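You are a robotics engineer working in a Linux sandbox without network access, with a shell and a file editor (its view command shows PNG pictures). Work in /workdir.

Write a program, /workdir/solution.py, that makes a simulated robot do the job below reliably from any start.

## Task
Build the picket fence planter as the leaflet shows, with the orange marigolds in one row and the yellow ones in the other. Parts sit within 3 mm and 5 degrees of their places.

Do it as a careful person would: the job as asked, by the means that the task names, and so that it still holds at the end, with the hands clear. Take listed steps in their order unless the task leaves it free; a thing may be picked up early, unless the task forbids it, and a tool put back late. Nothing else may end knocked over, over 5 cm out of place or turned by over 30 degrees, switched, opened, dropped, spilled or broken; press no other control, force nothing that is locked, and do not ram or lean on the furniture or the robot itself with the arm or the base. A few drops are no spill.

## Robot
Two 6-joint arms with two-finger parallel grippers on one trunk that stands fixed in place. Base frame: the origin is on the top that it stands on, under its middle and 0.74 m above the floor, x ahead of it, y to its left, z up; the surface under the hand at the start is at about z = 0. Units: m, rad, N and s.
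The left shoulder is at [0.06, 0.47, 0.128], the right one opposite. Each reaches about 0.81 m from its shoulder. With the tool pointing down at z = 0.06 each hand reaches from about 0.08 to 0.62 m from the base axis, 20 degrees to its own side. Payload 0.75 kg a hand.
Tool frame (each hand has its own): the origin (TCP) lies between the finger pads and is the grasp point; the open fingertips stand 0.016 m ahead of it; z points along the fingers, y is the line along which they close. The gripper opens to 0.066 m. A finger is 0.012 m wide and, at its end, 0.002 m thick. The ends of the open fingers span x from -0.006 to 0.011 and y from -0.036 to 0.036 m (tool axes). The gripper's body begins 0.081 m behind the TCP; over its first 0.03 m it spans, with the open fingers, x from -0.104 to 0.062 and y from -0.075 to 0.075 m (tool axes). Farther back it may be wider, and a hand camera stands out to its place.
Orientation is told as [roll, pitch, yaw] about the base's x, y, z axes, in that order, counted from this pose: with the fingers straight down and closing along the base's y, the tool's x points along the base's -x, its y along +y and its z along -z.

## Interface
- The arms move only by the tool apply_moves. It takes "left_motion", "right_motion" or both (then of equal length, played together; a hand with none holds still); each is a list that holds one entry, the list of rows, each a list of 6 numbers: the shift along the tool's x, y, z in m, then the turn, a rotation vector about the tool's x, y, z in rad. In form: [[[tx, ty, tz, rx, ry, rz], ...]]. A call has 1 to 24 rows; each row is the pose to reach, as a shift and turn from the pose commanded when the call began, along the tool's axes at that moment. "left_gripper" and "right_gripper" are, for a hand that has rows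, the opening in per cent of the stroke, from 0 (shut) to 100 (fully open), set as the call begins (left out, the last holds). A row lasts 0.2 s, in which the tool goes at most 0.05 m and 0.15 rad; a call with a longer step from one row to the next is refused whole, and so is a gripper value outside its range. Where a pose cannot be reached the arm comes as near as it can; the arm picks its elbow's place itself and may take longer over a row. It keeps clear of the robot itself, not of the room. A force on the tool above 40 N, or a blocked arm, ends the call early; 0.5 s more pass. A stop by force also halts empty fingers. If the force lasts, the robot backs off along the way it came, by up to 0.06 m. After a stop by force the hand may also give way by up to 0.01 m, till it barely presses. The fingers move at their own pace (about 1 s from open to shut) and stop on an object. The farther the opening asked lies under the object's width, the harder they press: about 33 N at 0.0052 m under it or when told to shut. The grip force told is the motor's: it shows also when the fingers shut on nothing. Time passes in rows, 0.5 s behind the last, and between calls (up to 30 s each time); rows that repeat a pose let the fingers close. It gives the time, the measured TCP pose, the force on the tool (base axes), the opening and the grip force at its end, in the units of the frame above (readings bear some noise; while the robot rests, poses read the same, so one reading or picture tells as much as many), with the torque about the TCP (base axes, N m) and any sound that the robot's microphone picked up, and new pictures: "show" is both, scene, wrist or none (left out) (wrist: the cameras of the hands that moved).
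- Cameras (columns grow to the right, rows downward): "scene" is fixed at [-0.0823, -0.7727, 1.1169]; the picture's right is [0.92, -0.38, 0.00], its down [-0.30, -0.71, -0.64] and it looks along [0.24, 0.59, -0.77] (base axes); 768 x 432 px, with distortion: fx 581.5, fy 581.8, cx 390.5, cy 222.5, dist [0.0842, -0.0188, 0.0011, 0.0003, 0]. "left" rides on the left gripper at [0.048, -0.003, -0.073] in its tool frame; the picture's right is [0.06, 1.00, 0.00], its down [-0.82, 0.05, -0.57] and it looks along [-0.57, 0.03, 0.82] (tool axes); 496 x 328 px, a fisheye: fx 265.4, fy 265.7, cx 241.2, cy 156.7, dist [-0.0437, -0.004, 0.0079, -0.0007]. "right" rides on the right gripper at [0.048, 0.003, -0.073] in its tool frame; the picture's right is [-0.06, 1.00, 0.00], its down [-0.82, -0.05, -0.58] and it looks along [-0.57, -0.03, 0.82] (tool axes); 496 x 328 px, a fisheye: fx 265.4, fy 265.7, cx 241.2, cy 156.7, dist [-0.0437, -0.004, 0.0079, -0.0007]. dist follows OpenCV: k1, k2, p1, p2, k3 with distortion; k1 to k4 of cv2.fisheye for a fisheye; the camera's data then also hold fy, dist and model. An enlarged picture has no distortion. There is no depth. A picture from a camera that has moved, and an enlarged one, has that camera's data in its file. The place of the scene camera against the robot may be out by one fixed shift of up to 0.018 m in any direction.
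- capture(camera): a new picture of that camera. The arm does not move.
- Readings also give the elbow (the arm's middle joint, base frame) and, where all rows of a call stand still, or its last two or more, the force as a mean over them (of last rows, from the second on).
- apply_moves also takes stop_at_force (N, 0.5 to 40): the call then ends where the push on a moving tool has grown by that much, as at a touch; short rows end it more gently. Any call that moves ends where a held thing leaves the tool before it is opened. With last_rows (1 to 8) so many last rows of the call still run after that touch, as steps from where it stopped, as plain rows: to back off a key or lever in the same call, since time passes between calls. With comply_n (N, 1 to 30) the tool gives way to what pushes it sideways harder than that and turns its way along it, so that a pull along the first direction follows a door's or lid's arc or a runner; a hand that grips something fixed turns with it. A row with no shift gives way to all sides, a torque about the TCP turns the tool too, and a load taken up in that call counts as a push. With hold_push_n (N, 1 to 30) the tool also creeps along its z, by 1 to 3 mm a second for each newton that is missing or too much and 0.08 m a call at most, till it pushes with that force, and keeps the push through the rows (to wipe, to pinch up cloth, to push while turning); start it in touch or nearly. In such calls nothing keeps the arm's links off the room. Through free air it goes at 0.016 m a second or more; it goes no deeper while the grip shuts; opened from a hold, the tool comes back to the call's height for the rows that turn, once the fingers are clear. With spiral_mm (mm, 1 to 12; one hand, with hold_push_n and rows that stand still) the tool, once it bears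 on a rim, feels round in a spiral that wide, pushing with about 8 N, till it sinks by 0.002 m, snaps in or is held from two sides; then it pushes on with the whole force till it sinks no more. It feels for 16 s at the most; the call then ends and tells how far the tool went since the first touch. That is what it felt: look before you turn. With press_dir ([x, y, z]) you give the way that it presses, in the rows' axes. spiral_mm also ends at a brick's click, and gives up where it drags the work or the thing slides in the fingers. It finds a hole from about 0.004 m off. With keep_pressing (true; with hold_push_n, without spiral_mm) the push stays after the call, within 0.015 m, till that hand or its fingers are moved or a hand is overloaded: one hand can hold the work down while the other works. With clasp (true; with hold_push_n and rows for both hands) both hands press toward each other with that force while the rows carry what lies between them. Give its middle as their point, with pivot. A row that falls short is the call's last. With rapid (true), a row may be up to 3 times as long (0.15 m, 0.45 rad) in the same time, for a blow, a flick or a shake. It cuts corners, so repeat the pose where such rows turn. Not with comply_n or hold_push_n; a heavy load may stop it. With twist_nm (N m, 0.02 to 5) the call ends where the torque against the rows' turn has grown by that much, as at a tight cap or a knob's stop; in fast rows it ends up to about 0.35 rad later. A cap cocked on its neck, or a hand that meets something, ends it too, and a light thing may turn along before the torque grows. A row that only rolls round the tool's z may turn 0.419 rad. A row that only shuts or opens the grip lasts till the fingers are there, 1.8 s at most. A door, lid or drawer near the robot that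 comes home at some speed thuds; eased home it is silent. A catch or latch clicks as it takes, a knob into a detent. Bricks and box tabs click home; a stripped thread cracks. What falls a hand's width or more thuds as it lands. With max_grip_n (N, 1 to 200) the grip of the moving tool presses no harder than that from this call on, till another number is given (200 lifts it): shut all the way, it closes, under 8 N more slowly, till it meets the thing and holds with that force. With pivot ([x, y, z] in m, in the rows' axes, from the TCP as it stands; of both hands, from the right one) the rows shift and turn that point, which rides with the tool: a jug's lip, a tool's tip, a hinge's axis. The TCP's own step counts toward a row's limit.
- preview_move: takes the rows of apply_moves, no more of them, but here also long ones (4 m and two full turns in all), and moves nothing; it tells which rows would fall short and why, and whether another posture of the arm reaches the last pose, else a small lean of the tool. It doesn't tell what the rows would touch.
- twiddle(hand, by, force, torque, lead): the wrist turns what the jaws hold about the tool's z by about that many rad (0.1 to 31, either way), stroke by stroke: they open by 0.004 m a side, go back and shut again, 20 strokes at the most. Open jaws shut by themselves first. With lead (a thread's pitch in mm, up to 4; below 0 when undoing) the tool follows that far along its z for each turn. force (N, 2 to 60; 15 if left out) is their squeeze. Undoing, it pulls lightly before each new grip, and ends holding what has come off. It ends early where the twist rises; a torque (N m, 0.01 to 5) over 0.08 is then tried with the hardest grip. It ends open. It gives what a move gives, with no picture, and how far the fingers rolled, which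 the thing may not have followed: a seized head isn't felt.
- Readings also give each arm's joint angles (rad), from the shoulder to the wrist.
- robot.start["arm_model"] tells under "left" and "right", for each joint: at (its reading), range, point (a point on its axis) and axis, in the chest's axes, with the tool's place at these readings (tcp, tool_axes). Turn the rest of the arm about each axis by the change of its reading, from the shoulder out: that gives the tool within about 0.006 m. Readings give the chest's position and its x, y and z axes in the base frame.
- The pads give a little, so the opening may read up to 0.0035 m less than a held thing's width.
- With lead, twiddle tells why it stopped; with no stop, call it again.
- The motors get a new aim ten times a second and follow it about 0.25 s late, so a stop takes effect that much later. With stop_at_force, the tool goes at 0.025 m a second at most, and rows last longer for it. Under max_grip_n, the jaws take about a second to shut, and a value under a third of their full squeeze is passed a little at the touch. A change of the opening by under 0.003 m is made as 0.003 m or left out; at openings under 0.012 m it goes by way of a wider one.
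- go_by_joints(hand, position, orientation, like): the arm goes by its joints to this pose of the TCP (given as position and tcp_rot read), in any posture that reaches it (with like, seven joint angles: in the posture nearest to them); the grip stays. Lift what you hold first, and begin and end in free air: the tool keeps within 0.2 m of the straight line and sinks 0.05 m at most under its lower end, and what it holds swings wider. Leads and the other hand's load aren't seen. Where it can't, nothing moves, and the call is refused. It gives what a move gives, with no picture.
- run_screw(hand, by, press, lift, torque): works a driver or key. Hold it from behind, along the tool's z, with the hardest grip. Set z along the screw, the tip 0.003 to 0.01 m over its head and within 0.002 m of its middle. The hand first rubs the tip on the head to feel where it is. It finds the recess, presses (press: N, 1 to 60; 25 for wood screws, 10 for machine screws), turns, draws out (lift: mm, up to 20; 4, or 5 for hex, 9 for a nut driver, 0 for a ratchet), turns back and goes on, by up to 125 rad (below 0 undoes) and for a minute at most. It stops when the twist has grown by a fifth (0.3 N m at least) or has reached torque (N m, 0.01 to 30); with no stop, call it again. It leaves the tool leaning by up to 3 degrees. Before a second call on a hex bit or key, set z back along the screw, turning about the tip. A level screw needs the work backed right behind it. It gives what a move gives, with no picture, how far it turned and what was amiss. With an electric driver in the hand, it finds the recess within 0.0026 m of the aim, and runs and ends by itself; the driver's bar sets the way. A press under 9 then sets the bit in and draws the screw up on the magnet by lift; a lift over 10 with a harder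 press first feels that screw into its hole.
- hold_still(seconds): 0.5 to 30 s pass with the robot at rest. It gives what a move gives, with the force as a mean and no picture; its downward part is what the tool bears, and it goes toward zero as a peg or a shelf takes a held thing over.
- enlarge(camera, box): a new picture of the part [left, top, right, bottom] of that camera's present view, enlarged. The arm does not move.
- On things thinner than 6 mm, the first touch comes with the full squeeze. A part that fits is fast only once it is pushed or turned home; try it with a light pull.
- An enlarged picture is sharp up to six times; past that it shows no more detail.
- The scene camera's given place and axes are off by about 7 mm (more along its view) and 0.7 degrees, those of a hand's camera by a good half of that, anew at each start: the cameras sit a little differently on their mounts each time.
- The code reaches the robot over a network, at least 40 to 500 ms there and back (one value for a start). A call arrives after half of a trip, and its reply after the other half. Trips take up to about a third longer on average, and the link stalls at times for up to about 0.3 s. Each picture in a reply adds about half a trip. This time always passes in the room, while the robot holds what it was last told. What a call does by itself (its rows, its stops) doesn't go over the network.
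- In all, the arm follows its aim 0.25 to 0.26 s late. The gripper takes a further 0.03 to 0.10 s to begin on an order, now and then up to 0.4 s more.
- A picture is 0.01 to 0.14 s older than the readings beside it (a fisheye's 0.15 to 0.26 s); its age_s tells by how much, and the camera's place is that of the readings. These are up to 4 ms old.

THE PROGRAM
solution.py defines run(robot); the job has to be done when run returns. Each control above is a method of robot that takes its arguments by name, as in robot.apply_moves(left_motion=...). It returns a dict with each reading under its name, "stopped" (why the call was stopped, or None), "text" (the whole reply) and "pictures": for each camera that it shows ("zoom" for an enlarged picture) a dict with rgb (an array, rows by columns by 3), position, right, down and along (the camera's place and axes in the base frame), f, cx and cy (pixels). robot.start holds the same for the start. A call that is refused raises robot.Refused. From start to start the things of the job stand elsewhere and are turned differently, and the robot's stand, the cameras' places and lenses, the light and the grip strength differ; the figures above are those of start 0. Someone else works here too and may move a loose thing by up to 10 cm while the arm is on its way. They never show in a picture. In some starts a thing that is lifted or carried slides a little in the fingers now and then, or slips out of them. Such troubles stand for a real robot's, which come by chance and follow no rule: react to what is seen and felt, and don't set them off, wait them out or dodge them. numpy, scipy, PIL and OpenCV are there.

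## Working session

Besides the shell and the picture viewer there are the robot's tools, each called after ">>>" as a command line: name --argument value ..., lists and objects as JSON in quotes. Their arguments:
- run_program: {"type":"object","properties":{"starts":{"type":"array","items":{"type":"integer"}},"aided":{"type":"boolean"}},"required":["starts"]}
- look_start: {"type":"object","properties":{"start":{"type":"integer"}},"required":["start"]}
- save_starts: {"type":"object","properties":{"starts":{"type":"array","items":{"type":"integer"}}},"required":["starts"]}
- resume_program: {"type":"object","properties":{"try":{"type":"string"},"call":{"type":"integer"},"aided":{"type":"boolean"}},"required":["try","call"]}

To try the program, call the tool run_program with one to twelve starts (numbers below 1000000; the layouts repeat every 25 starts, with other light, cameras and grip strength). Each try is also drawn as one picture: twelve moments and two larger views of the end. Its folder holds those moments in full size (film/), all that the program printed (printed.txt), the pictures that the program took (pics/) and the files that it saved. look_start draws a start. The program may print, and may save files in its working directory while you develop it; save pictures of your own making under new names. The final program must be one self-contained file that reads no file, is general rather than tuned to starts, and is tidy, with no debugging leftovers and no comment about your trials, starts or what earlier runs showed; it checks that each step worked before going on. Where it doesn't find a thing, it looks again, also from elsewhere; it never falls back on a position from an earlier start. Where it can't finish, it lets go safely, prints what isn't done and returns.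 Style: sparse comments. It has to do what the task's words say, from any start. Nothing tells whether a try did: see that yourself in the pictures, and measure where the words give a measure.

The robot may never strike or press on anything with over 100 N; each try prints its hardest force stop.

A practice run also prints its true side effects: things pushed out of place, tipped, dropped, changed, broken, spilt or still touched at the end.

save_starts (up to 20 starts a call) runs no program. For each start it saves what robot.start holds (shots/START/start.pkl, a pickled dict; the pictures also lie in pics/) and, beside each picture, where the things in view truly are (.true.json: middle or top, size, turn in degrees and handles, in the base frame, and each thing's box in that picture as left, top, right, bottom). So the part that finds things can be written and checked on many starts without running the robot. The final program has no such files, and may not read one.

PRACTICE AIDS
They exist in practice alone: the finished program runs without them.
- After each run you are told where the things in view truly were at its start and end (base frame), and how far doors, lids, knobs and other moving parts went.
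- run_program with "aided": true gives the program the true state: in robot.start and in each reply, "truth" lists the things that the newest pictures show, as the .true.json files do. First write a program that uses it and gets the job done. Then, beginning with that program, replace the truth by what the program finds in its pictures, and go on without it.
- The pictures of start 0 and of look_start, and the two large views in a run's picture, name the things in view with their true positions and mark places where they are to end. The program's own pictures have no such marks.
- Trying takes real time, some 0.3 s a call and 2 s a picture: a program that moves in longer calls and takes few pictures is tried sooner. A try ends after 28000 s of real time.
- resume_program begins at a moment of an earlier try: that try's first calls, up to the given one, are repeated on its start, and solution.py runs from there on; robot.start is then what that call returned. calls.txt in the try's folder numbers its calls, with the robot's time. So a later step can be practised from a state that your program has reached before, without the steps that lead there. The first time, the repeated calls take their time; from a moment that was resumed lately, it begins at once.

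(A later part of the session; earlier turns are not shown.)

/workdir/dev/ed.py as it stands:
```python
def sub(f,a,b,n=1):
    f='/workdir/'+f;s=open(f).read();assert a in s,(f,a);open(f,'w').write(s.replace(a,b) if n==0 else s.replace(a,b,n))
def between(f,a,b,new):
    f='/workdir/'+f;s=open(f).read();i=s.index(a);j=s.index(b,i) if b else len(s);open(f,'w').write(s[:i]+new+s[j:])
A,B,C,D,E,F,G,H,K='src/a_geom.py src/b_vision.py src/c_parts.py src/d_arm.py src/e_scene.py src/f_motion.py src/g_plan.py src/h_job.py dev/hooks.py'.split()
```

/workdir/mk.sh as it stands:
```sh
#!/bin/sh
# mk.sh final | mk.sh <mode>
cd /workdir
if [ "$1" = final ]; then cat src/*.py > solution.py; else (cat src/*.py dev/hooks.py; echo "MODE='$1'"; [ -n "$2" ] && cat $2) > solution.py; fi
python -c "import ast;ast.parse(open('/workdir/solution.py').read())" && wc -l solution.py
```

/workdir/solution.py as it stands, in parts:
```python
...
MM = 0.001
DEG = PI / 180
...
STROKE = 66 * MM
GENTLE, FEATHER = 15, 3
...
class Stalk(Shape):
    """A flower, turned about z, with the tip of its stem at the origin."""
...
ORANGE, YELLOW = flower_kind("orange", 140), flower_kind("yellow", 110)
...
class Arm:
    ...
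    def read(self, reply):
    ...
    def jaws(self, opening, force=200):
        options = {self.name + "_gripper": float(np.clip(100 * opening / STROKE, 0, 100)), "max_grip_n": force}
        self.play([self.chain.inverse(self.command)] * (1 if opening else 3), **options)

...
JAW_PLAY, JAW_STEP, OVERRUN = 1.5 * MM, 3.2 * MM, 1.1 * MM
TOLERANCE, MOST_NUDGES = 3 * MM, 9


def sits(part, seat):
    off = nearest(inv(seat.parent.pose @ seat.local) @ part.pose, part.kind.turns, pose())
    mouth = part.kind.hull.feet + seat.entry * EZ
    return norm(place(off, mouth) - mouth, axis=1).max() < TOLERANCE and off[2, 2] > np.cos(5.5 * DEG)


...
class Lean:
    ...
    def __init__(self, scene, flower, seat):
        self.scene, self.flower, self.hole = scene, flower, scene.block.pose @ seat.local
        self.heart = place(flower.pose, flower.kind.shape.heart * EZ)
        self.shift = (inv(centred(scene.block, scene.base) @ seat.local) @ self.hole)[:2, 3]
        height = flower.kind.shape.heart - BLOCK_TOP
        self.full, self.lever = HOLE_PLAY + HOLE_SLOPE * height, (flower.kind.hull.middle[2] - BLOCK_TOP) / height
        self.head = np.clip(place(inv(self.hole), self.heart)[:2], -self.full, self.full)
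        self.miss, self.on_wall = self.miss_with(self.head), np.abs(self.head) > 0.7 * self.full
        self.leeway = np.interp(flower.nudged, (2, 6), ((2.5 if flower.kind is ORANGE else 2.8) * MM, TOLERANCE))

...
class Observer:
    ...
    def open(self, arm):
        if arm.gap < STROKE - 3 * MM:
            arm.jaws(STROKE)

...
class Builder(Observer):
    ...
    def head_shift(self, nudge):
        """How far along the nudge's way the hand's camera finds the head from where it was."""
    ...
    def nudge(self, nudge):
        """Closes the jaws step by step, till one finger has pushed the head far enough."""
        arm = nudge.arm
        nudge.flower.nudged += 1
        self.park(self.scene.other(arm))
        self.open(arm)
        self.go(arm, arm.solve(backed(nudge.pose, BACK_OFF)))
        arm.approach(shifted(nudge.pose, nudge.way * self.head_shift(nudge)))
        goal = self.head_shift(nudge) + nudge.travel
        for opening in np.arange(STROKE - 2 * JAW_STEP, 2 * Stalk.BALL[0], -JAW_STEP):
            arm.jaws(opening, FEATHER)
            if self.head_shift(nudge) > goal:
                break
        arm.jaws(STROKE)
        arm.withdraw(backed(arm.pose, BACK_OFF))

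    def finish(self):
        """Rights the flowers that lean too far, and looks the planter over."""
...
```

```bash
cd /workdir/dev && python - <<'E'
from ed import *
sub(H,'''        for opening in np.arange(STROKE - 2 * JAW_STEP, 2 * Stalk.BALL[0], -JAW_STEP):
            arm.jaws(opening, FEATHER)
            if self.head_shift(nudge) > goal:
                break
        arm.jaws(STROKE)
''','''        try:
            for opening in np.arange(STROKE - 2 * JAW_STEP, 2 * Stalk.BALL[0], -JAW_STEP):
                arm.jaws(opening, FEATHER)
                if self.head_shift(nudge) > goal:
                    break
        finally:
            arm.jaws(STROKE)
''')
sub(G,'''TOLERANCE, MOST_NUDGES = 3 * MM, 9
''','''TOLERANCE, MOST_NUDGES = 3 * MM, 9
MOST_TILT, TILT_NOISE = 5 * DEG, 1.2 * DEG
''')
sub(G,'np.cos(5.5 * DEG)','np.cos(MOST_TILT + TILT_NOISE)')
sub(G,'(2.5 if flower.kind is ORANGE else 2.8)','(2.5 if flower.kind is ORANGE else 2.65)')
E
cd /workdir; ./mk.sh final; python - <<'E'
import ast,re,collections
s=open('/workdir/solution.py').read();t=ast.parse(s)
words=collections.Counter(re.findall(r'[A-Za-z_]\w*',s))
names=set()
for n in ast.walk(t):
    if isinstance(n,(ast.FunctionDef,ast.ClassDef)): names.add(n.name)
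    if isinstance(n,ast.Name) and isinstance(n.ctx,ast.Store): names.add(n.id)
    if isinstance(n,ast.Attribute) and isinstance(n.ctx,ast.Store): names.add(n.attr)
    if isinstance(n,ast.arg): names.add(n.arg)
print('used once:',[n for n in names if words[n]<2])
print('longest line',max(map(len,s.splitlines())))
print([l for l in s.splitlines() if '#' in l])
print([l.strip() for l in s.splitlines() if 'open(' in l or 'print(' in l])
E
cp solution.py old/solution_056.py; rm -rf old/src15; cp -r src old/src15
```

```text
2120 solution.py
used once: ['run']
longest line 135
['# ---------------------------------------------------------------- geometry', '# ---------------------------------------------------------------- shapes', '# ---------------------------------------------------------------- pictures', '# ---------------------------------------------------------------- the kit and the hands', '# ---------------------------------------------------------------- arms', '# ---------------------------------------------------------------- what is where', '# ---------------------------------------------------------------- free space', '# ---------------------------------------------------------------- choosing grips', '# ---------------------------------------------------------------- the job']
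['def open(self, arm):', 'self.open(arm)', 'self.open(arm)', 'self.open(arm)', 'print("Not done: a marigold still leans too far")', 'print("Setback:", trouble)', 'print("Not done:", trouble)', 'print("Not done:", "still to be put in: " + ", ".join(missing) if missing else "the last look over the planter")']
```

>>> run_program --starts '[248,249,250,251,252,253,254,255,256,257,258,259]'

```text
start 248: the program ran to its end; ended at 2460 s after 1418 calls; force stops 0; side effects: none; picture: runs/056_start248/film.png
truly, at the start (base frame, m): planter base middle [0.438, -0.046, 0.035], turned 179.0 degrees; stem block middle [0.215, -0.068, 0.018], turned -21.0 degrees; long fence panel middle [0.403, 0.334, 0.043], turned -51.0 degrees; long fence panel middle [0.446, 0.369, 0.043], turned -51.0 degrees; short fence panel middle [0.234, -0.269, 0.043], turned -97.0 degrees; short fence panel middle [0.29, -0.276, 0.043], turned -97.0 degrees; plastic marigold middle [0.279, 0.062, 0.011], turned -60.0 degrees; plastic marigold middle [0.184, 0.274, 0.011], turned -129.0 degrees; plastic marigold middle [0.251, 0.17, 0.051], turned 56.0 degrees; plastic marigold middle [0.442, -0.189, 0.01], turned -172.0 degrees; plastic marigold middle [0.435, -0.258, 0.011], turned -10.0 degrees; plastic marigold middle [0.435, -0.406, 0.011], turned -44.0 degrees; flower stand middle [0.306, 0.172, 0.02], turned -3.0 degrees; flower stand middle [0.295, -0.165, 0.02], turned 0.0 degrees; short panel holder middle [0.262, -0.272, 0.01], turned -97.0 degrees; long panel holder middle [0.425, 0.351, 0.01], turned -51.0 degrees
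truly, at the end (base frame, m): planter base middle [0.442, -0.046, 0.035], turned 178.0 degrees; stem block middle [0.443, -0.046, 0.03], turned 178.0 degrees; long fence panel middle [0.441, -0.088, 0.047], turned -2.0 degrees; long fence panel middle [0.444, -0.005, 0.047], turned -2.0 degrees; short fence panel middle [0.356, -0.043, 0.047], turned -92.0 degrees; short fence panel middle [0.53, -0.05, 0.047], turned -93.0 degrees; plastic marigold middle [0.505, -0.03, 0.067], turned -30.0 degrees; plastic marigold middle [0.431, -0.062, 0.082], turned -14.0 degrees; plastic marigold middle [0.454, -0.031, 0.067], turned -86.0 degrees; plastic marigold middle [0.382, -0.059, 0.082], turned 15.0 degrees; plastic marigold middle [0.407, -0.029, 0.067], turned 95.0 degrees; plastic marigold middle [0.479, -0.064, 0.082], turned 160.0 degrees; long panel holder middle [0.424, 0.351, 0.01], turned -51.0 degrees; short panel holder middle [0.261, -0.272, 0.01], turned -97.0 degrees; flower stand middle [0.306, 0.172, 0.02], turned -3.0 degrees; flower stand middle [0.295, -0.165, 0.02], turned 0.0 degrees
Setback: the orange marigold is not where it was

start 249: the program ran to its end; ended at 1845 s after 1183 calls; force stops 0; side effects: none; picture: runs/056_start249/film.png
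truly, at the start (base frame, m): planter base middle [0.329, -0.146, 0.035], turned 134.0 degrees; stem block middle [0.164, -0.139, 0.018], turned -82.0 degrees; long fence panel middle [0.341, 0.184, 0.043], turned -58.0 degrees; long fence panel middle [0.389, 0.214, 0.043], turned -58.0 degrees; short fence panel middle [0.218, -0.419, 0.043], turned -102.0 degrees; short fence panel middle [0.272, -0.431, 0.043], turned -102.0 degrees; plastic marigold middle [0.198, 0.247, 0.011], turned -129.0 degrees; plastic marigold middle [0.381, 0.091, 0.018], turned -36.0 degrees; plastic marigold middle [0.132, 0.118, 0.012], turned 150.0 degrees; plastic marigold middle [0.054, -0.166, 0.011], turned -14.0 degrees; plastic marigold middle [0.481, -0.457, 0.011], turned -108.0 degrees; plastic marigold middle [0.052, -0.263, 0.011], turned 152.0 degrees; flower stand middle [0.245, 0.015, 0.02], turned 0.0 degrees; long panel holder middle [0.365, 0.199, 0.01], turned -58.0 degrees; leaflet middle [0.565, -0.152, 0.133], turned -87.0 degrees; flower stand middle [0.245, -0.315, 0.02], turned 0.0 degrees
truly, at the end (base frame, m): planter base middle [0.331, -0.148, 0.035], turned 134.0 degrees; stem block middle [0.331, -0.149, 0.03], turned 134.0 degrees; long fence panel middle [0.3, -0.176, 0.047], turned -46.0 degrees; long fence panel middle [0.361, -0.119, 0.047], turned -46.0 degrees; short fence panel middle [0.391, -0.211, 0.047], turned -137.0 degrees; short fence panel middle [0.27, -0.085, 0.047], turned -136.0 degrees; plastic marigold middle [0.345, -0.186, 0.067], turned 98.0 degrees; plastic marigold middle [0.316, -0.11, 0.082], turned 98.0 degrees; plastic marigold middle [0.277, -0.116, 0.067], turned 38.0 degrees; plastic marigold middle [0.386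, -0.179, 0.082], turned 136.0 degrees; plastic marigold middle [0.308, -0.152, 0.067], turned 145.0 degrees; plastic marigold middle [0.352, -0.144, 0.082], turned 170.0 degrees; short panel holder middle [0.249, -0.426, 0.01], turned -102.0 degrees; flower stand middle [0.245, -0.315, 0.02], turned 0.0 degrees; long panel holder middle [0.365, 0.199, 0.01], turned -58.0 degrees; stock carton middle [0.62, -0.67, 0.055], turned -93.0 degrees

start 250: the program ran to its end; ended at 2358 s after 1247 calls; force stops 0; side effects: none; picture: runs/056_start250/film.png
truly, at the start (base frame, m): planter base middle [0.284, -0.042, 0.035], turned -86.0 degrees; stem block middle [0.423, -0.112, 0.018], turned -125.0 degrees; long fence panel middle [0.17, 0.284, 0.043], turned -78.0 degrees; long fence panel middle [0.225, 0.295, 0.043], turned -78.0 degrees; short fence panel middle [0.302, -0.362, 0.043], turned -99.0 degrees; short fence panel middle [0.357, -0.371, 0.043], turned -99.0 degrees; plastic marigold middle [0.435, 0.203, 0.012], turned -24.0 degrees; plastic marigold middle [0.333, 0.332, 0.01], turned 48.0 degrees; plastic marigold middle [0.425, -0.004, 0.011], turned 156.0 degrees; plastic marigold middle [0.157, -0.287, 0.011], turned -119.0 degrees; plastic marigold middle [0.103, -0.039, 0.011], turned -169.0 degrees; plastic marigold middle [0.402, -0.249, 0.01], turned 142.0 degrees; flower stand middle [0.245, -0.215, 0.02], turned 0.0 degrees; flower stand middle [0.245, 0.115, 0.02], turned 0.0 degrees; long panel holder middle [0.197, 0.29, 0.01], turned -78.0 degrees; leaflet middle [0.605, -0.053, 0.133], turned -90.0 degrees
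truly, at the end (base frame, m): planter base middle [0.285, -0.041, 0.035], turned -86.0 degrees; stem block middle [0.285, -0.041, 0.03], turned 93.0 degrees; long fence panel middle [0.244, -0.044, 0.047], turned -86.0 degrees; long fence panel middle [0.327, -0.039, 0.047], turned -86.0 degrees; short fence panel middle [0.29, -0.128, 0.047], turned -176.0 degrees; short fence panel middle [0.28, 0.046, 0.047], turned 3.0 degrees; plastic marigold middle [0.266, 0.02, 0.067], turned 5.0 degrees; plastic marigold middle [0.302, -0.001, 0.082], turned 21.0 degrees; plastic marigold middle [0.271, -0.081, 0.067], turned 63.0 degrees; plastic marigold middle [0.306, -0.105, 0.082], turned 78.0 degrees; plastic marigold middle [0.268, -0.03, 0.067], turned 114.0 degrees; plastic marigold middle [0.302, -0.054, 0.082], turned 93.0 degrees; short panel holder middle [0.331, -0.366, 0.01], turned -100.0 degrees; long panel holder middle [0.196, 0.29, 0.01], turned -78.0 degrees; flower stand middle [0.245, -0.215, 0.02], turned 0.0 degrees; stock carton middle [0.62, -0.57, 0.055], turned -93.0 degrees

start 251: the program ran to its end; ended at 2462 s after 1487 calls; force stops 0; side effects: none; picture: runs/056_start251/film.png
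truly, at the start (base frame, m): planter base middle [0.454, -0.055, 0.035], turned 44.0 degrees; stem block middle [0.233, -0.079, 0.018], turned -15.0 degrees; long fence panel middle [0.47, 0.277, 0.043], turned -66.0 degrees; long fence panel middle [0.521, 0.299, 0.043], turned -66.0 degrees; short fence panel middle [0.354, -0.359, 0.043], turned -98.0 degrees; short fence panel middle [0.409, -0.366, 0.043], turned -98.0 degrees; plastic marigold middle [0.12, 0.051, 0.011], turned 158.0 degrees; plastic marigold middle [0.251, 0.038, 0.01], turned 67.0 degrees; plastic marigold middle [0.471, 0.111, 0.033], turned -98.0 degrees; plastic marigold middle [0.508, -0.231, 0.01], turned -163.0 degrees; plastic marigold middle [0.517, -0.285, 0.011], turned 23.0 degrees; plastic marigold middle [0.159, -0.212, 0.011], turned 57.0 degrees; flower stand middle [0.345, -0.215, 0.02], turned 0.0 degrees; flower stand middle [0.345, 0.115, 0.02], turned 0.0 degrees; long panel holder middle [0.495, 0.288, 0.01], turned -66.0 degrees; short panel holder middle [0.382, -0.362, 0.01], turned -98.0 degrees
truly, at the end (base frame, m): planter base middle [0.443, -0.028, 0.035], turned 43.0 degrees; stem block middle [0.442, -0.028, 0.03], turned -136.0 degrees; long fence panel middle [0.414, 0.003, 0.047], turned -137.0 degrees; long fence panel middle [0.471, -0.058, 0.047], turned -137.0 degrees; short fence panel middle [0.379, -0.087, 0.047], turned -47.0 degrees; short fence panel middle [0.505, 0.032, 0.047], turned 133.0 degrees; plastic marigold middle [0.441, -0.007, 0.067], turned 62.0 degrees; plastic marigold middle [0.482, -0.013, 0.082], turned 76.0 degrees; plastic marigold middle [0.405, -0.042, 0.067], turned 21.0 degrees; plastic marigold middle [0.411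, -0.083, 0.082], turned 90.0 degrees; plastic marigold middle [0.477, 0.027, 0.067], turned 73.0 degrees; plastic marigold middle [0.443, -0.05, 0.082], turned -149.0 degrees; short panel holder middle [0.382, -0.363, 0.01], turned -97.0 degrees; flower stand middle [0.345, -0.215, 0.02], turned 0.0 degrees; long panel holder middle [0.494, 0.288, 0.01], turned -66.0 degrees; flower stand middle [0.345, 0.115, 0.02], turned 0.0 degrees
Setback: the two cameras do not agree on where the base and the stem block are

start 252: the program ran to its end; ended at 1862 s after 1248 calls; force stops 0; side effects: none; picture: runs/056_start252/film.png
truly, at the start (base frame, m): planter base middle [0.398, -0.065, 0.035], turned 131.0 degrees; stem block middle [0.09, -0.106, 0.018], turned -166.0 degrees; long fence panel middle [0.322, 0.26, 0.043], turned -90.0 degrees; long fence panel middle [0.378, 0.26, 0.043], turned -90.0 degrees; short fence panel middle [0.34, -0.324, 0.043], turned -89.0 degrees; short fence panel middle [0.396, -0.323, 0.043], turned -89.0 degrees; plastic marigold middle [0.145, 0.214, 0.011], turned -11.0 degrees; plastic marigold middle [0.191, 0.013, 0.01], turned -22.0 degrees; plastic marigold middle [0.478, 0.218, 0.011], turned -71.0 degrees; plastic marigold middle [0.274, -0.145, 0.01], turned 154.0 degrees; plastic marigold middle [0.471, -0.433, 0.011], turned -78.0 degrees; plastic marigold middle [0.527, -0.133, 0.01], turned 152.0 degrees; flower stand middle [0.295, 0.115, 0.02], turned 0.0 degrees; long panel holder middle [0.35, 0.26, 0.01], turned -90.0 degrees; flower stand middle [0.295, -0.215, 0.02], turned 0.0 degrees; short panel holder middle [0.368, -0.324, 0.01], turned -89.0 degrees
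truly, at the end (base frame, m): planter base middle [0.4, -0.065, 0.035], turned 131.0 degrees; stem block middle [0.401, -0.065, 0.03], turned 131.0 degrees; long fence panel middle [0.368, -0.094, 0.047], turned -49.0 degrees; long fence panel middle [0.432, -0.038, 0.047], turned -49.0 degrees; short fence panel middle [0.344, 0.0, 0.047], turned 41.0 degrees; short fence panel middle [0.457, -0.131, 0.047], turned -139.0 degrees; plastic marigold middle [0.347, -0.032, 0.067], turned 68.0 degrees; plastic marigold middle [0.454, -0.103, 0.082], turned -85.0 degrees; plastic marigold middle [0.38, -0.069, 0.067], turned 99.0 degrees; plastic marigold middle [0.42, -0.063, 0.082], turned -169.0 degrees; plastic marigold middle [0.41, -0.105, 0.067], turned 130.0 degrees; plastic marigold middle [0.389, -0.028, 0.082], turned 143.0 degrees; short panel holder middle [0.371, -0.324, 0.01], turned -89.0 degrees; long panel holder middle [0.35, 0.26, 0.01], turned -90.0 degrees; flower stand middle [0.295, -0.215, 0.02], turned 0.0 degrees; flower stand middle [0.295, 0.115, 0.02], turned 0.0 degrees

start 253: the program ran to its end; ended at 2260 s after 1174 calls; force stops 0; side effects: none; picture: runs/056_start253/film.png
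truly, at the start (base frame, m): planter base middle [0.4, -0.05, 0.035], turned -90.0 degrees; stem block middle [0.293, -0.055, 0.018], turned -83.0 degrees; long fence panel middle [0.283, 0.291, 0.043], turned -105.0 degrees; long fence panel middle [0.337, 0.277, 0.043], turned -105.0 degrees; short fence panel middle [0.347, -0.367, 0.043], turned -89.0 degrees; short fence panel middle [0.403, -0.366, 0.043], turned -89.0 degrees; plastic marigold middle [0.19, -0.085, 0.012], turned -53.0 degrees; plastic marigold middle [0.6, 0.205, 0.011], turned -45.0 degrees; plastic marigold middle [0.476, -0.1, 0.018], turned 86.0 degrees; plastic marigold middle [0.237, -0.327, 0.011], turned 170.0 degrees; plastic marigold middle [0.459, -0.344, 0.02], turned 113.0 degrees; plastic marigold middle [0.408, -0.108, 0.023], turned -175.0 degrees; flower stand middle [0.345, 0.115, 0.02], turned 0.0 degrees; flower stand middle [0.371, -0.2, 0.02], turned -5.0 degrees; long panel holder middle [0.31, 0.284, 0.01], turned -105.0 degrees; short panel holder middle [0.375, -0.367, 0.01], turned -89.0 degrees
truly, at the end (base frame, m): planter base middle [0.407, -0.055, 0.035], turned -90.0 degrees; stem block middle [0.408, -0.054, 0.03], turned -90.0 degrees; long fence panel middle [0.366, -0.055, 0.047], turned -90.0 degrees; long fence panel middle [0.45, -0.055, 0.047], turned 90.0 degrees; short fence panel middle [0.408, 0.033, 0.047], turned 180.0 degrees; short fence panel middle [0.408, -0.142, 0.047], turned 0.0 degrees; plastic marigold middle [0.389, 0.01, 0.067], turned 46.0 degrees; plastic marigold middle [0.424, -0.115, 0.082], turned 55.0 degrees; plastic marigold middle [0.39, -0.04, 0.067], turned 139.0 degrees; plastic marigold middle [0.424, -0.069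, 0.082], turned 90.0 degrees; plastic marigold middle [0.388, -0.094, 0.067], turned 93.0 degrees; plastic marigold middle [0.426, -0.018, 0.082], turned -126.0 degrees; short panel holder middle [0.377, -0.367, 0.01], turned -88.0 degrees; long panel holder middle [0.312, 0.283, 0.01], turned -104.0 degrees; flower stand middle [0.371, -0.201, 0.02], turned -5.0 degrees; flower stand middle [0.345, 0.115, 0.02], turned 0.0 degrees

start 254: the program ran to its end; ended at 2506 s after 1744 calls; force stops 0; side effects: none; picture: runs/056_start254/film.png
truly, at the start (base frame, m): planter base middle [0.388, -0.158, 0.035], turned -86.0 degrees; stem block middle [0.239, -0.129, 0.018], turned -107.0 degrees; long fence panel middle [0.336, 0.177, 0.043], turned -126.0 degrees; long fence panel middle [0.381, 0.144, 0.043], turned -126.0 degrees; short fence panel middle [0.456, -0.432, 0.043], turned -79.0 degrees; short fence panel middle [0.511, -0.42, 0.043], turned -79.0 degrees; plastic marigold middle [0.493, 0.048, 0.011], turned 119.0 degrees; plastic marigold middle [0.528, -0.227, 0.011], turned 21.0 degrees; plastic marigold middle [0.548, -0.103, 0.012], turned -163.0 degrees; plastic marigold middle [0.092, -0.221, 0.011], turned -12.0 degrees; plastic marigold middle [0.509, -0.326, 0.011], turned -129.0 degrees; plastic marigold middle [0.241, -0.5, 0.01], turned 69.0 degrees; flower stand middle [0.345, 0.015, 0.02], turned 0.0 degrees; long panel holder middle [0.359, 0.161, 0.01], turned -126.0 degrees; flower stand middle [0.345, -0.315, 0.02], turned 0.0 degrees; short panel holder middle [0.484, -0.426, 0.01], turned -79.0 degrees
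truly, at the end (base frame, m): planter base middle [0.39, -0.159, 0.035], turned -86.0 degrees; stem block middle [0.391, -0.158, 0.03], turned 94.0 degrees; long fence panel middle [0.348, -0.162, 0.047], turned 94.0 degrees; long fence panel middle [0.432, -0.155, 0.047], turned -86.0 degrees; short fence panel middle [0.384, -0.073, 0.047], turned 4.0 degrees; short fence panel middle [0.397, -0.245, 0.047], turned -176.0 degrees; plastic marigold middle [0.368, -0.099, 0.067], turned 19.0 degrees; plastic marigold middle [0.404, -0.121, 0.082], turned 96.0 degrees; plastic marigold middle [0.371, -0.148, 0.067], turned 103.0 degrees; plastic marigold middle [0.407, -0.168, 0.082], turned 93.0 degrees; plastic marigold middle [0.374, -0.196, 0.067], turned 94.0 degrees; plastic marigold middle [0.411, -0.217, 0.082], turned 64.0 degrees; flower stand middle [0.345, -0.315, 0.02], turned 0.0 degrees; short panel holder middle [0.486, -0.426, 0.01], turned -78.0 degrees; long panel holder middle [0.36, 0.16, 0.01], turned -126.0 degrees
Setback: the yellow marigold does not go in
Setback: the orange marigold is not where it was
Setback: the orange marigold is not where it was

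start 255: the program ran to its end; ended at 2181 s after 1097 calls; force stops 0; side effects: none; picture: runs/056_start255/film.png
truly, at the start (base frame, m): planter base middle [0.298, -0.054, 0.035], turned -77.0 degrees; stem block middle [0.141, -0.028, 0.018], turned -71.0 degrees; long fence panel middle [0.272, 0.26, 0.043], turned -90.0 degrees; long fence panel middle [0.328, 0.26, 0.043], turned -90.0 degrees; short fence panel middle [0.268, -0.367, 0.043], turned -88.0 degrees; short fence panel middle [0.324, -0.365, 0.043], turned -88.0 degrees; plastic marigold middle [0.205, 0.188, 0.011], turned 152.0 degrees; plastic marigold middle [0.391, 0.169, 0.011], turned 146.0 degrees; plastic marigold middle [0.126, 0.213, 0.011], turned 105.0 degrees; plastic marigold middle [0.449, -0.123, 0.011], turned 6.0 degrees; plastic marigold middle [0.337, -0.451, 0.011], turned 39.0 degrees; plastic marigold middle [0.062, -0.229, 0.01], turned -12.0 degrees; long panel holder middle [0.3, 0.26, 0.01], turned -90.0 degrees; flower stand middle [0.245, 0.115, 0.02], turned 0.0 degrees; flower stand middle [0.245, -0.215, 0.02], turned 0.0 degrees; leaflet middle [0.594, 0.037, 0.133], turned -90.0 degrees
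truly, at the end (base frame, m): planter base middle [0.299, -0.055, 0.035], turned -77.0 degrees; stem block middle [0.3, -0.056, 0.03], turned 103.0 degrees; long fence panel middle [0.339, -0.047, 0.047], turned -77.0 degrees; long fence panel middle [0.258, -0.064, 0.047], turned -77.0 degrees; short fence panel middle [0.28, 0.03, 0.047], turned 13.0 degrees; short fence panel middle [0.318, -0.139, 0.047], turned 13.0 degrees; plastic marigold middle [0.267, -0.001, 0.067], turned 1.0 degrees; plastic marigold middle [0.321, -0.065, 0.082], turned -32.0 degrees; plastic marigold middle [0.289, -0.096, 0.067], turned 102.0 degrees; plastic marigold middle [0.33, -0.11, 0.082], turned -166.0 degrees; plastic marigold middle [0.279, -0.049, 0.067], turned 102.0 degrees; plastic marigold middle [0.307, -0.017, 0.082], turned 103.0 degrees; short panel holder middle [0.301, -0.365, 0.01], turned -88.0 degrees; long panel holder middle [0.301, 0.26, 0.01], turned -90.0 degrees; flower stand middle [0.245, -0.215, 0.02], turned 0.0 degrees; stock carton middle [0.62, -0.57, 0.055], turned -93.0 degrees

start 256: the program ran to its end; ended at 2530 s after 1316 calls; force stops 0; side effects: none; picture: runs/056_start256/film.png
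truly, at the start (base frame, m): planter base middle [0.438, -0.058, 0.035], turned 7.0 degrees; stem block middle [0.285, -0.036, 0.018], turned 87.0 degrees; long fence panel middle [0.418, 0.267, 0.043], turned -70.0 degrees; long fence panel middle [0.47, 0.286, 0.043], turned -70.0 degrees; short fence panel middle [0.369, -0.318, 0.043], turned -116.0 degrees; short fence panel middle [0.42, -0.343, 0.043], turned -116.0 degrees; plastic marigold middle [0.24, 0.223, 0.012], turned 141.0 degrees; plastic marigold middle [0.135, -0.021, 0.01], turned 16.0 degrees; plastic marigold middle [0.513, 0.06, 0.011], turned 175.0 degrees; plastic marigold middle [0.526, -0.173, 0.011], turned 7.0 degrees; plastic marigold middle [0.125, -0.222, 0.011], turned -129.0 degrees; plastic marigold middle [0.55, -0.332, 0.01], turned 102.0 degrees; flower stand middle [0.345, 0.115, 0.02], turned 0.0 degrees; flower stand middle [0.345, -0.215, 0.02], turned 0.0 degrees; long panel holder middle [0.444, 0.277, 0.01], turned -70.0 degrees; short panel holder middle [0.394, -0.33, 0.01], turned -116.0 degrees
truly, at the end (base frame, m): planter base middle [0.439, -0.057, 0.035], turned 7.0 degrees; stem block middle [0.44, -0.056, 0.03], turned 7.0 degrees; long fence panel middle [0.445, -0.099, 0.047], turned -173.0 degrees; long fence panel middle [0.434, -0.016, 0.047], turned 7.0 degrees; short fence panel middle [0.353, -0.067, 0.047], turned -83.0 degrees; short fence panel middle [0.526, -0.046, 0.047], turned -83.0 degrees; plastic marigold middle [0.499, -0.034, 0.067], turned 7.0 degrees; plastic marigold middle [0.427, -0.075, 0.082], turned -27.0 degrees; plastic marigold middle [0.401, -0.045, 0.067], turned 39.0 degrees; plastic marigold middle [0.379, -0.082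, 0.082], turned 99.0 degrees; plastic marigold middle [0.449, -0.036, 0.067], turned 79.0 degrees; plastic marigold middle [0.477, -0.067, 0.082], turned 169.0 degrees; short panel holder middle [0.395, -0.33, 0.01], turned -117.0 degrees; long panel holder middle [0.444, 0.277, 0.01], turned -70.0 degrees; flower stand middle [0.345, -0.215, 0.02], turned 0.0 degrees; flower stand middle [0.345, 0.115, 0.02], turned 0.0 degrees
Setback: the yellow marigold does not go in
Setback: the orange marigold does not sit in its place

start 257: the program ran to its end; ended at 2003 s after 1143 calls; force stops 0; side effects: none; picture: runs/056_start257/film.png
truly, at the start (base frame, m): planter base middle [0.461, -0.051, 0.035], turned -122.0 degrees; stem block middle [0.296, -0.096, 0.018], turned -96.0 degrees; long fence panel middle [0.247, 0.281, 0.043], turned -123.0 degrees; long fence panel middle [0.294, 0.25, 0.043], turned -123.0 degrees; short fence panel middle [0.459, -0.357, 0.043], turned -84.0 degrees; short fence panel middle [0.515, -0.351, 0.043], turned -84.0 degrees; plastic marigold middle [0.17, -0.089, 0.012], turned 122.0 degrees; plastic marigold middle [0.287, 0.029, 0.01], turned -93.0 degrees; plastic marigold middle [0.215, 0.079, 0.011], turned -130.0 degrees; plastic marigold middle [0.52, -0.214, 0.01], turned -79.0 degrees; plastic marigold middle [0.178, -0.357, 0.011], turned 52.0 degrees; plastic marigold middle [0.116, -0.201, 0.011], turned 64.0 degrees; flower stand middle [0.307, 0.123, 0.02], turned -4.0 degrees; flower stand middle [0.35, -0.22, 0.02], turned 3.0 degrees; long panel holder middle [0.27, 0.265, 0.01], turned -123.0 degrees; short panel holder middle [0.487, -0.354, 0.01], turned -84.0 degrees
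truly, at the end (base frame, m): planter base middle [0.462, -0.05, 0.035], turned -122.0 degrees; stem block middle [0.462, -0.051, 0.03], turned -122.0 degrees; long fence panel middle [0.427, -0.028, 0.047], turned -122.0 degrees; long fence panel middle [0.499, -0.072, 0.047], turned -122.0 degrees; short fence panel middle [0.509, 0.023, 0.047], turned 148.0 degrees; short fence panel middle [0.417, -0.124, 0.047], turned 148.0 degrees; plastic marigold middle [0.479, 0.011, 0.067], turned 30.0 degrees; plastic marigold middle [0.443, -0.112, 0.082], turned 43.0 degrees; plastic marigold middle [0.43, -0.073, 0.067], turned 166.0 degrees; plastic marigold middle [0.469, -0.071, 0.082], turned -126.0 degrees; plastic marigold middle [0.452, -0.031, 0.067], turned 72.0 degrees; plastic marigold middle [0.496, -0.029, 0.082], turned 58.0 degrees; short panel holder middle [0.489, -0.354, 0.01], turned -84.0 degrees; long panel holder middle [0.272, 0.265, 0.01], turned -123.0 degrees; flower stand middle [0.35, -0.22, 0.02], turned 3.0 degrees; flower stand middle [0.307, 0.123, 0.02], turned -4.0 degrees
Setback: the yellow marigold does not sit in its place

start 258: the program ran to its end; ended at 2009 s after 1360 calls; force stops 0; side effects: none; picture: runs/056_start258/film.png
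truly, at the start (base frame, m): planter base middle [0.426, -0.001, 0.035], turned 155.0 degrees; stem block middle [0.225, -0.012, 0.018], turned 133.0 degrees; long fence panel middle [0.301, 0.335, 0.043], turned -92.0 degrees; long fence panel middle [0.357, 0.332, 0.043], turned -92.0 degrees; short fence panel middle [0.356, -0.292, 0.043], turned -104.0 degrees; short fence panel middle [0.411, -0.306, 0.043], turned -104.0 degrees; plastic marigold middle [0.142, 0.21, 0.011], turned 122.0 degrees; plastic marigold middle [0.497, 0.385, 0.01], turned 21.0 degrees; plastic marigold middle [0.466, 0.161, 0.011], turned 103.0 degrees; plastic marigold middle [0.21, -0.356, 0.01], turned 13.0 degrees; plastic marigold middle [0.43, -0.152, 0.011], turned 12.0 degrees; plastic marigold middle [0.221, -0.223, 0.01], turned 70.0 degrees; flower stand middle [0.295, 0.165, 0.02], turned 0.0 degrees; flower stand middle [0.295, -0.165, 0.02], turned 0.0 degrees; long panel holder middle [0.329, 0.333, 0.01], turned -92.0 degrees; short panel holder middle [0.383, -0.299, 0.01], turned -104.0 degrees
truly, at the end (base frame, m): planter base middle [0.428, -0.002, 0.035], turned 156.0 degrees; stem block middle [0.428, -0.002, 0.03], turned 156.0 degrees; long fence panel middle [0.446, 0.035, 0.047], turned -24.0 degrees; long fence panel middle [0.41, -0.04, 0.047], turned -24.0 degrees; short fence panel middle [0.349, 0.034, 0.047], turned -114.0 degrees; short fence panel middle [0.507, -0.039, 0.047], turned -115.0 degrees; plastic marigold middle [0.41, -0.015, 0.067], turned 85.0 degrees; plastic marigold middle [0.448, 0.009, 0.082], turned 11.0 degrees; plastic marigold middle [0.361, 0.007, 0.067], turned 102.0 degrees; plastic marigold middle [0.4, 0.031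, 0.082], turned 83.0 degrees; plastic marigold middle [0.457, -0.032, 0.067], turned -166.0 degrees; plastic marigold middle [0.495, -0.012, 0.082], turned 138.0 degrees; long panel holder middle [0.328, 0.334, 0.01], turned -93.0 degrees; short panel holder middle [0.385, -0.299, 0.01], turned -105.0 degrees; flower stand middle [0.295, -0.165, 0.02], turned 0.0 degrees; flower stand middle [0.295, 0.165, 0.02], turned 0.0 degrees
Setback: the orange marigold is not where it was
Setback: the orange marigold is not where it was

start 259: the program ran to its end; ended at 2027 s after 1262 calls; force stops 0; side effects: none; picture: runs/056_start259/film.png
truly, at the start (base frame, m): planter base middle [0.347, 0.012, 0.035], turned -89.0 degrees; stem block middle [0.223, -0.004, 0.018], turned -71.0 degrees; long fence panel middle [0.411, 0.358, 0.043], turned -114.0 degrees; long fence panel middle [0.462, 0.334, 0.043], turned -114.0 degrees; short fence panel middle [0.444, -0.299, 0.043], turned -89.0 degrees; short fence panel middle [0.5, -0.297, 0.043], turned -89.0 degrees; plastic marigold middle [0.269, 0.169, 0.091], turned 44.0 degrees; plastic marigold middle [0.472, -0.018, 0.011], turned -152.0 degrees; plastic marigold middle [0.225, 0.302, 0.011], turned 80.0 degrees; plastic marigold middle [0.287, -0.364, 0.011], turned 127.0 degrees; plastic marigold middle [0.305, -0.259, 0.011], turned -104.0 degrees; plastic marigold middle [0.476, -0.136, 0.011], turned -165.0 degrees; flower stand middle [0.285, 0.171, 0.02], turned 7.0 degrees; flower stand middle [0.295, -0.165, 0.02], turned 0.0 degrees; long panel holder middle [0.436, 0.346, 0.01], turned -114.0 degrees; leaflet middle [0.637, 0.029, 0.133], turned -87.0 degrees
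truly, at the end (base frame, m): planter base middle [0.35, 0.006, 0.035], turned -89.0 degrees; stem block middle [0.35, 0.005, 0.03], turned 92.0 degrees; long fence panel middle [0.307, 0.004, 0.047], turned 91.0 degrees; long fence panel middle [0.391, 0.007, 0.047], turned -89.0 degrees; short fence panel middle [0.347, 0.092, 0.047], turned -179.0 degrees; short fence panel middle [0.351, -0.081, 0.047], turned 1.0 degrees; plastic marigold middle [0.335, -0.033, 0.067], turned -162.0 degrees; plastic marigold middle [0.366, 0.046, 0.082], turned -15.0 degrees; plastic marigold middle [0.332, 0.069, 0.067], turned 80.0 degrees; plastic marigold middle [0.369, -0.008, 0.082], turned 88.0 degrees; plastic marigold middle [0.331, 0.018, 0.067], turned 73.0 degrees; plastic marigold middle [0.371, -0.056, 0.082], turned -161.0 degrees; long panel holder middle [0.438, 0.345, 0.01], turned -115.0 degrees; short panel holder middle [0.475, -0.298, 0.01], turned -90.0 degrees; flower stand middle [0.285, 0.171, 0.02], turned 7.0 degrees; flower stand middle [0.295, -0.165, 0.02], turned 0.0 degrees
```

```bash
cd /workdir; cmp solution.py old/solution_056.py && echo same; head -8 dev/m51.py | cut -c1-260; cat dev/mkm.py dev/allround.py dev/recal.py; ls runs/056_start259; ls runs/056_start259/pics | wc -l
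```

```text
same
from m33 import go
D={
213:("314 -64 314 -65 356 -65 273 -65 315 -151 314 22",-90,91,"294 -5 67 331 -80 82 298 -101 67 330 -30 82 294 -55 67 332 -130 82"),
214:("406 -39 407 -39 388 -2 424 -77 484 -2 328 -77",-154,26,"413 -19 67 361 -81 82 367 -40 67 400 -61 82 458 3 67 445 -38 82"),
215:("427 -157 427 -157 424 -199 430 -115 341 -151 514 -163",-3,-4,"442 -142 67 460 -177 82 389 -135 67 410 -173 82 493 -146 67 361 -171 82"),
216:("383 -107 383 -106 342 -112 425 -102 373 -20 394 -192",97,97,"359 -48 67 396 -69 82 366 -94 67 409 -168 82 372 -147 67 402 -119 82"),
217:("444 -43 444 -45 474 -72 414 -14 504 18 383 -105",-134,46,"477 12 67 449 -64 82 405 -62 67 411 -104 82 442 -23 67 484 -28 82"),
218:("437 -73 437 -73 433 -114 441 -31 524 -82 351 -63",173,-7,"404 -53 67 420 -88 82 499 -65 67 475 -95 82 454 -59 67 376 -83 82"),
"""Builds a look-only program that photographs a finished planter from all round."""
from st import *
import base64
from m51 import D
S=[]
for n in range(213,225):
    r=pickle.load(open('/tmp/recal%d.pkl'%n,'rb'));p,yb,yk,f=D[n];P=np.array(p.split(),float).reshape(-1,2)*MM
    t0=next(u for u in truth(n%25) if u['name']=='planter base')['centre']
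    B=shifted(r['things'][2],np.r_[P[0]-t0[:2],0]);B=nearest(B,HALF_TURNS,flat(0,0,yk*DEG));r['things'][2]=B
    F=place(inv(flat(*P[0],yk*DEG)),np.array(f.split(),float).reshape(-1,3)*MM)
    r['holes']=[min(range(6),key=lambda i:norm((HOLES[i]-c)[:2])) for c in sorted(F,key=lambda c:-c[2])];S.append(r)
open('/workdir/dev/x9.py','w').write('''
import base64, pickle
_BLOB="%s"
def run(robot):
    S=min(pickle.loads(base64.b64decode(_BLOB)),key=lambda r:abs(r['t']-robot.start['t']));assert abs(S['t']-robot.start['t'])<1.5,robot.start['t']
    robot.start['pictures']={c:robot.capture(camera=c)['pictures'][c] for c in ('left','right')}
    b=Builder(robot);sc=b.scene
    Scene.adjust=lambda *a:None
    for a,(e,eye,cast) in zip(sc.arms,S['arms']): a.eye,a.cast=eye,cast;a.calibrate(e)
    for t,T in zip(sc.things,S['things']):
        if T is not None: t.put(T)
    for t,s in zip([sc.block,*sc.panels],[s for k,ss in b.steps for s in ss]): t.put(sc.base.pose@s.local,sc.base)
    for t,h in zip(sc.flowers,S['holes']): t.put(sc.block.pose@b.planting.seats[h].local,sc.block)
    for a in sc.arms: a.command=a.reading;a.realign()
    looks=[];groups=[np.vstack([f.features() for f in sc.flowers[:3]]),sc.base.points(20*MM)]
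    for a in sc.arms:
        for k in range(8):
            try: looks.append(b.view(a,groups,[*sc.flowers[:3],sc.base],looks,0.25))
            except Trouble as t: print(t)
        b.park(a)
    print('start',S['n'],len(looks),'views')
'''%base64.b64encode(pickle.dumps(S)).decode())
from endfit import *
from m51 import D
np.set_printoptions(precision=2,suppress=True)
def mids(out):
    R=[]
    for o in sorted(out,key=lambda o:(-o['o'],o['h'])):
        heart,mid=(126.5,70) if o['o'] else (96.5,55);head=o['piv']+np.radians(o['slope'])*(heart-18)
        R.append((o['o'],o['h'],head*(mid-18)/(heart-18),o['blk'],o['base'],np.degrees(norm(head)/(heart-18))))
    return R
if __name__=='__main__':
  for a in sys.argv[2:]:
    s=int(a.split('start')[1])
    for name,sl in (('all',slice(-16,None)),('left',slice(-16,-8)),('right',slice(-8,None)))[:int(sys.argv[1])]:
        r=measure('/workdir/runs/'+a,D[s],sl,casts=[x[2] for x in pickle.load(open('/tmp/recal%d.pkl'%s,'rb'))['arms'] for _ in range(8)][sl]);print(s,name,np.round(r[1],2),'block',r[2][[0,1,5]].round(1))
        if name=='all': pickle.dump(r,open('/tmp/ar%d.pkl'%s,'wb'))
        for o,h,m,blk,base,t in mids(r[0]): print('    ','OY'[not o],h,'by head',m,'%.2f'%norm(m),'| by stem',blk,'%.2f'%norm(blk),'| vs base %.2f tilt %.1f'%(norm(base),t),flush=True)
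"""Replays a try's calibration from its pictures."""
from st import *
class Saved:
    def __init__(s,n): s.start=pickle.load(open('/workdir/shots/%d/start.pkl'%n,'rb'))
def recal(run,n):
    d='/workdir/runs/%s_start%d'%(run,n);b=Builder(Saved(n));sc=b.scene
    F=[f for f in sorted(glob.glob(d+'/pics/*.png'),key=lambda f:int(os.path.basename(f).split('_')[0])) if '/000_' not in f]
    home={a:a.solve(pose((.3,a.side*.47,.28),DOWN)) for a in sc.arms}
    def picture(a,points=None):
        v=View(loadpic(F.pop(0)),a.cast);a.q=a.chain.inverse(v.told@inv(a.told_mount));return v
    Arm.picture=picture
    Observer.park=lambda s,a:setattr(a,'q',home[a])
    Observer.reach=lambda s,a,q,e=0:True
    Observer.view=lambda s,a,*x,**k:sc.look(a)
    def overview(s,a,stray):
        o=[]
        while a.name in F[0]: o.append(sc.look(a))
        a.q=home[a];return o
    Observer.overview=overview
    for _ in range(2):
        try: b.calibrate();break
        except Trouble as t: print('TROUBLE',t)
    return b,F,d
if __name__=='__main__':
    run=sys.argv[1]
    for n in map(int,sys.argv[2:]):
        b,F,d=recal(run,n);sc=b.scene;last=open(d+'/calls.txt').read().split('\n')[-2].split()
        print(n,last[:2],check(sc,truth(n%25)),'worst',[np.abs(a.errors/Arm.SPREAD).max().round(1) for a in sc.arms],flush=True)
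        pickle.dump(dict(n=n,t=float(last[1]),arms=[(a.errors,a.eye,a.cast) for a in sc.arms],things=[t.pose if t.known else None for t in sc.things]),open('/tmp/recal%d.pkl'%n,'wb'))
calls.txt
film
film.png
pics
printed.txt
solution.py
586
```

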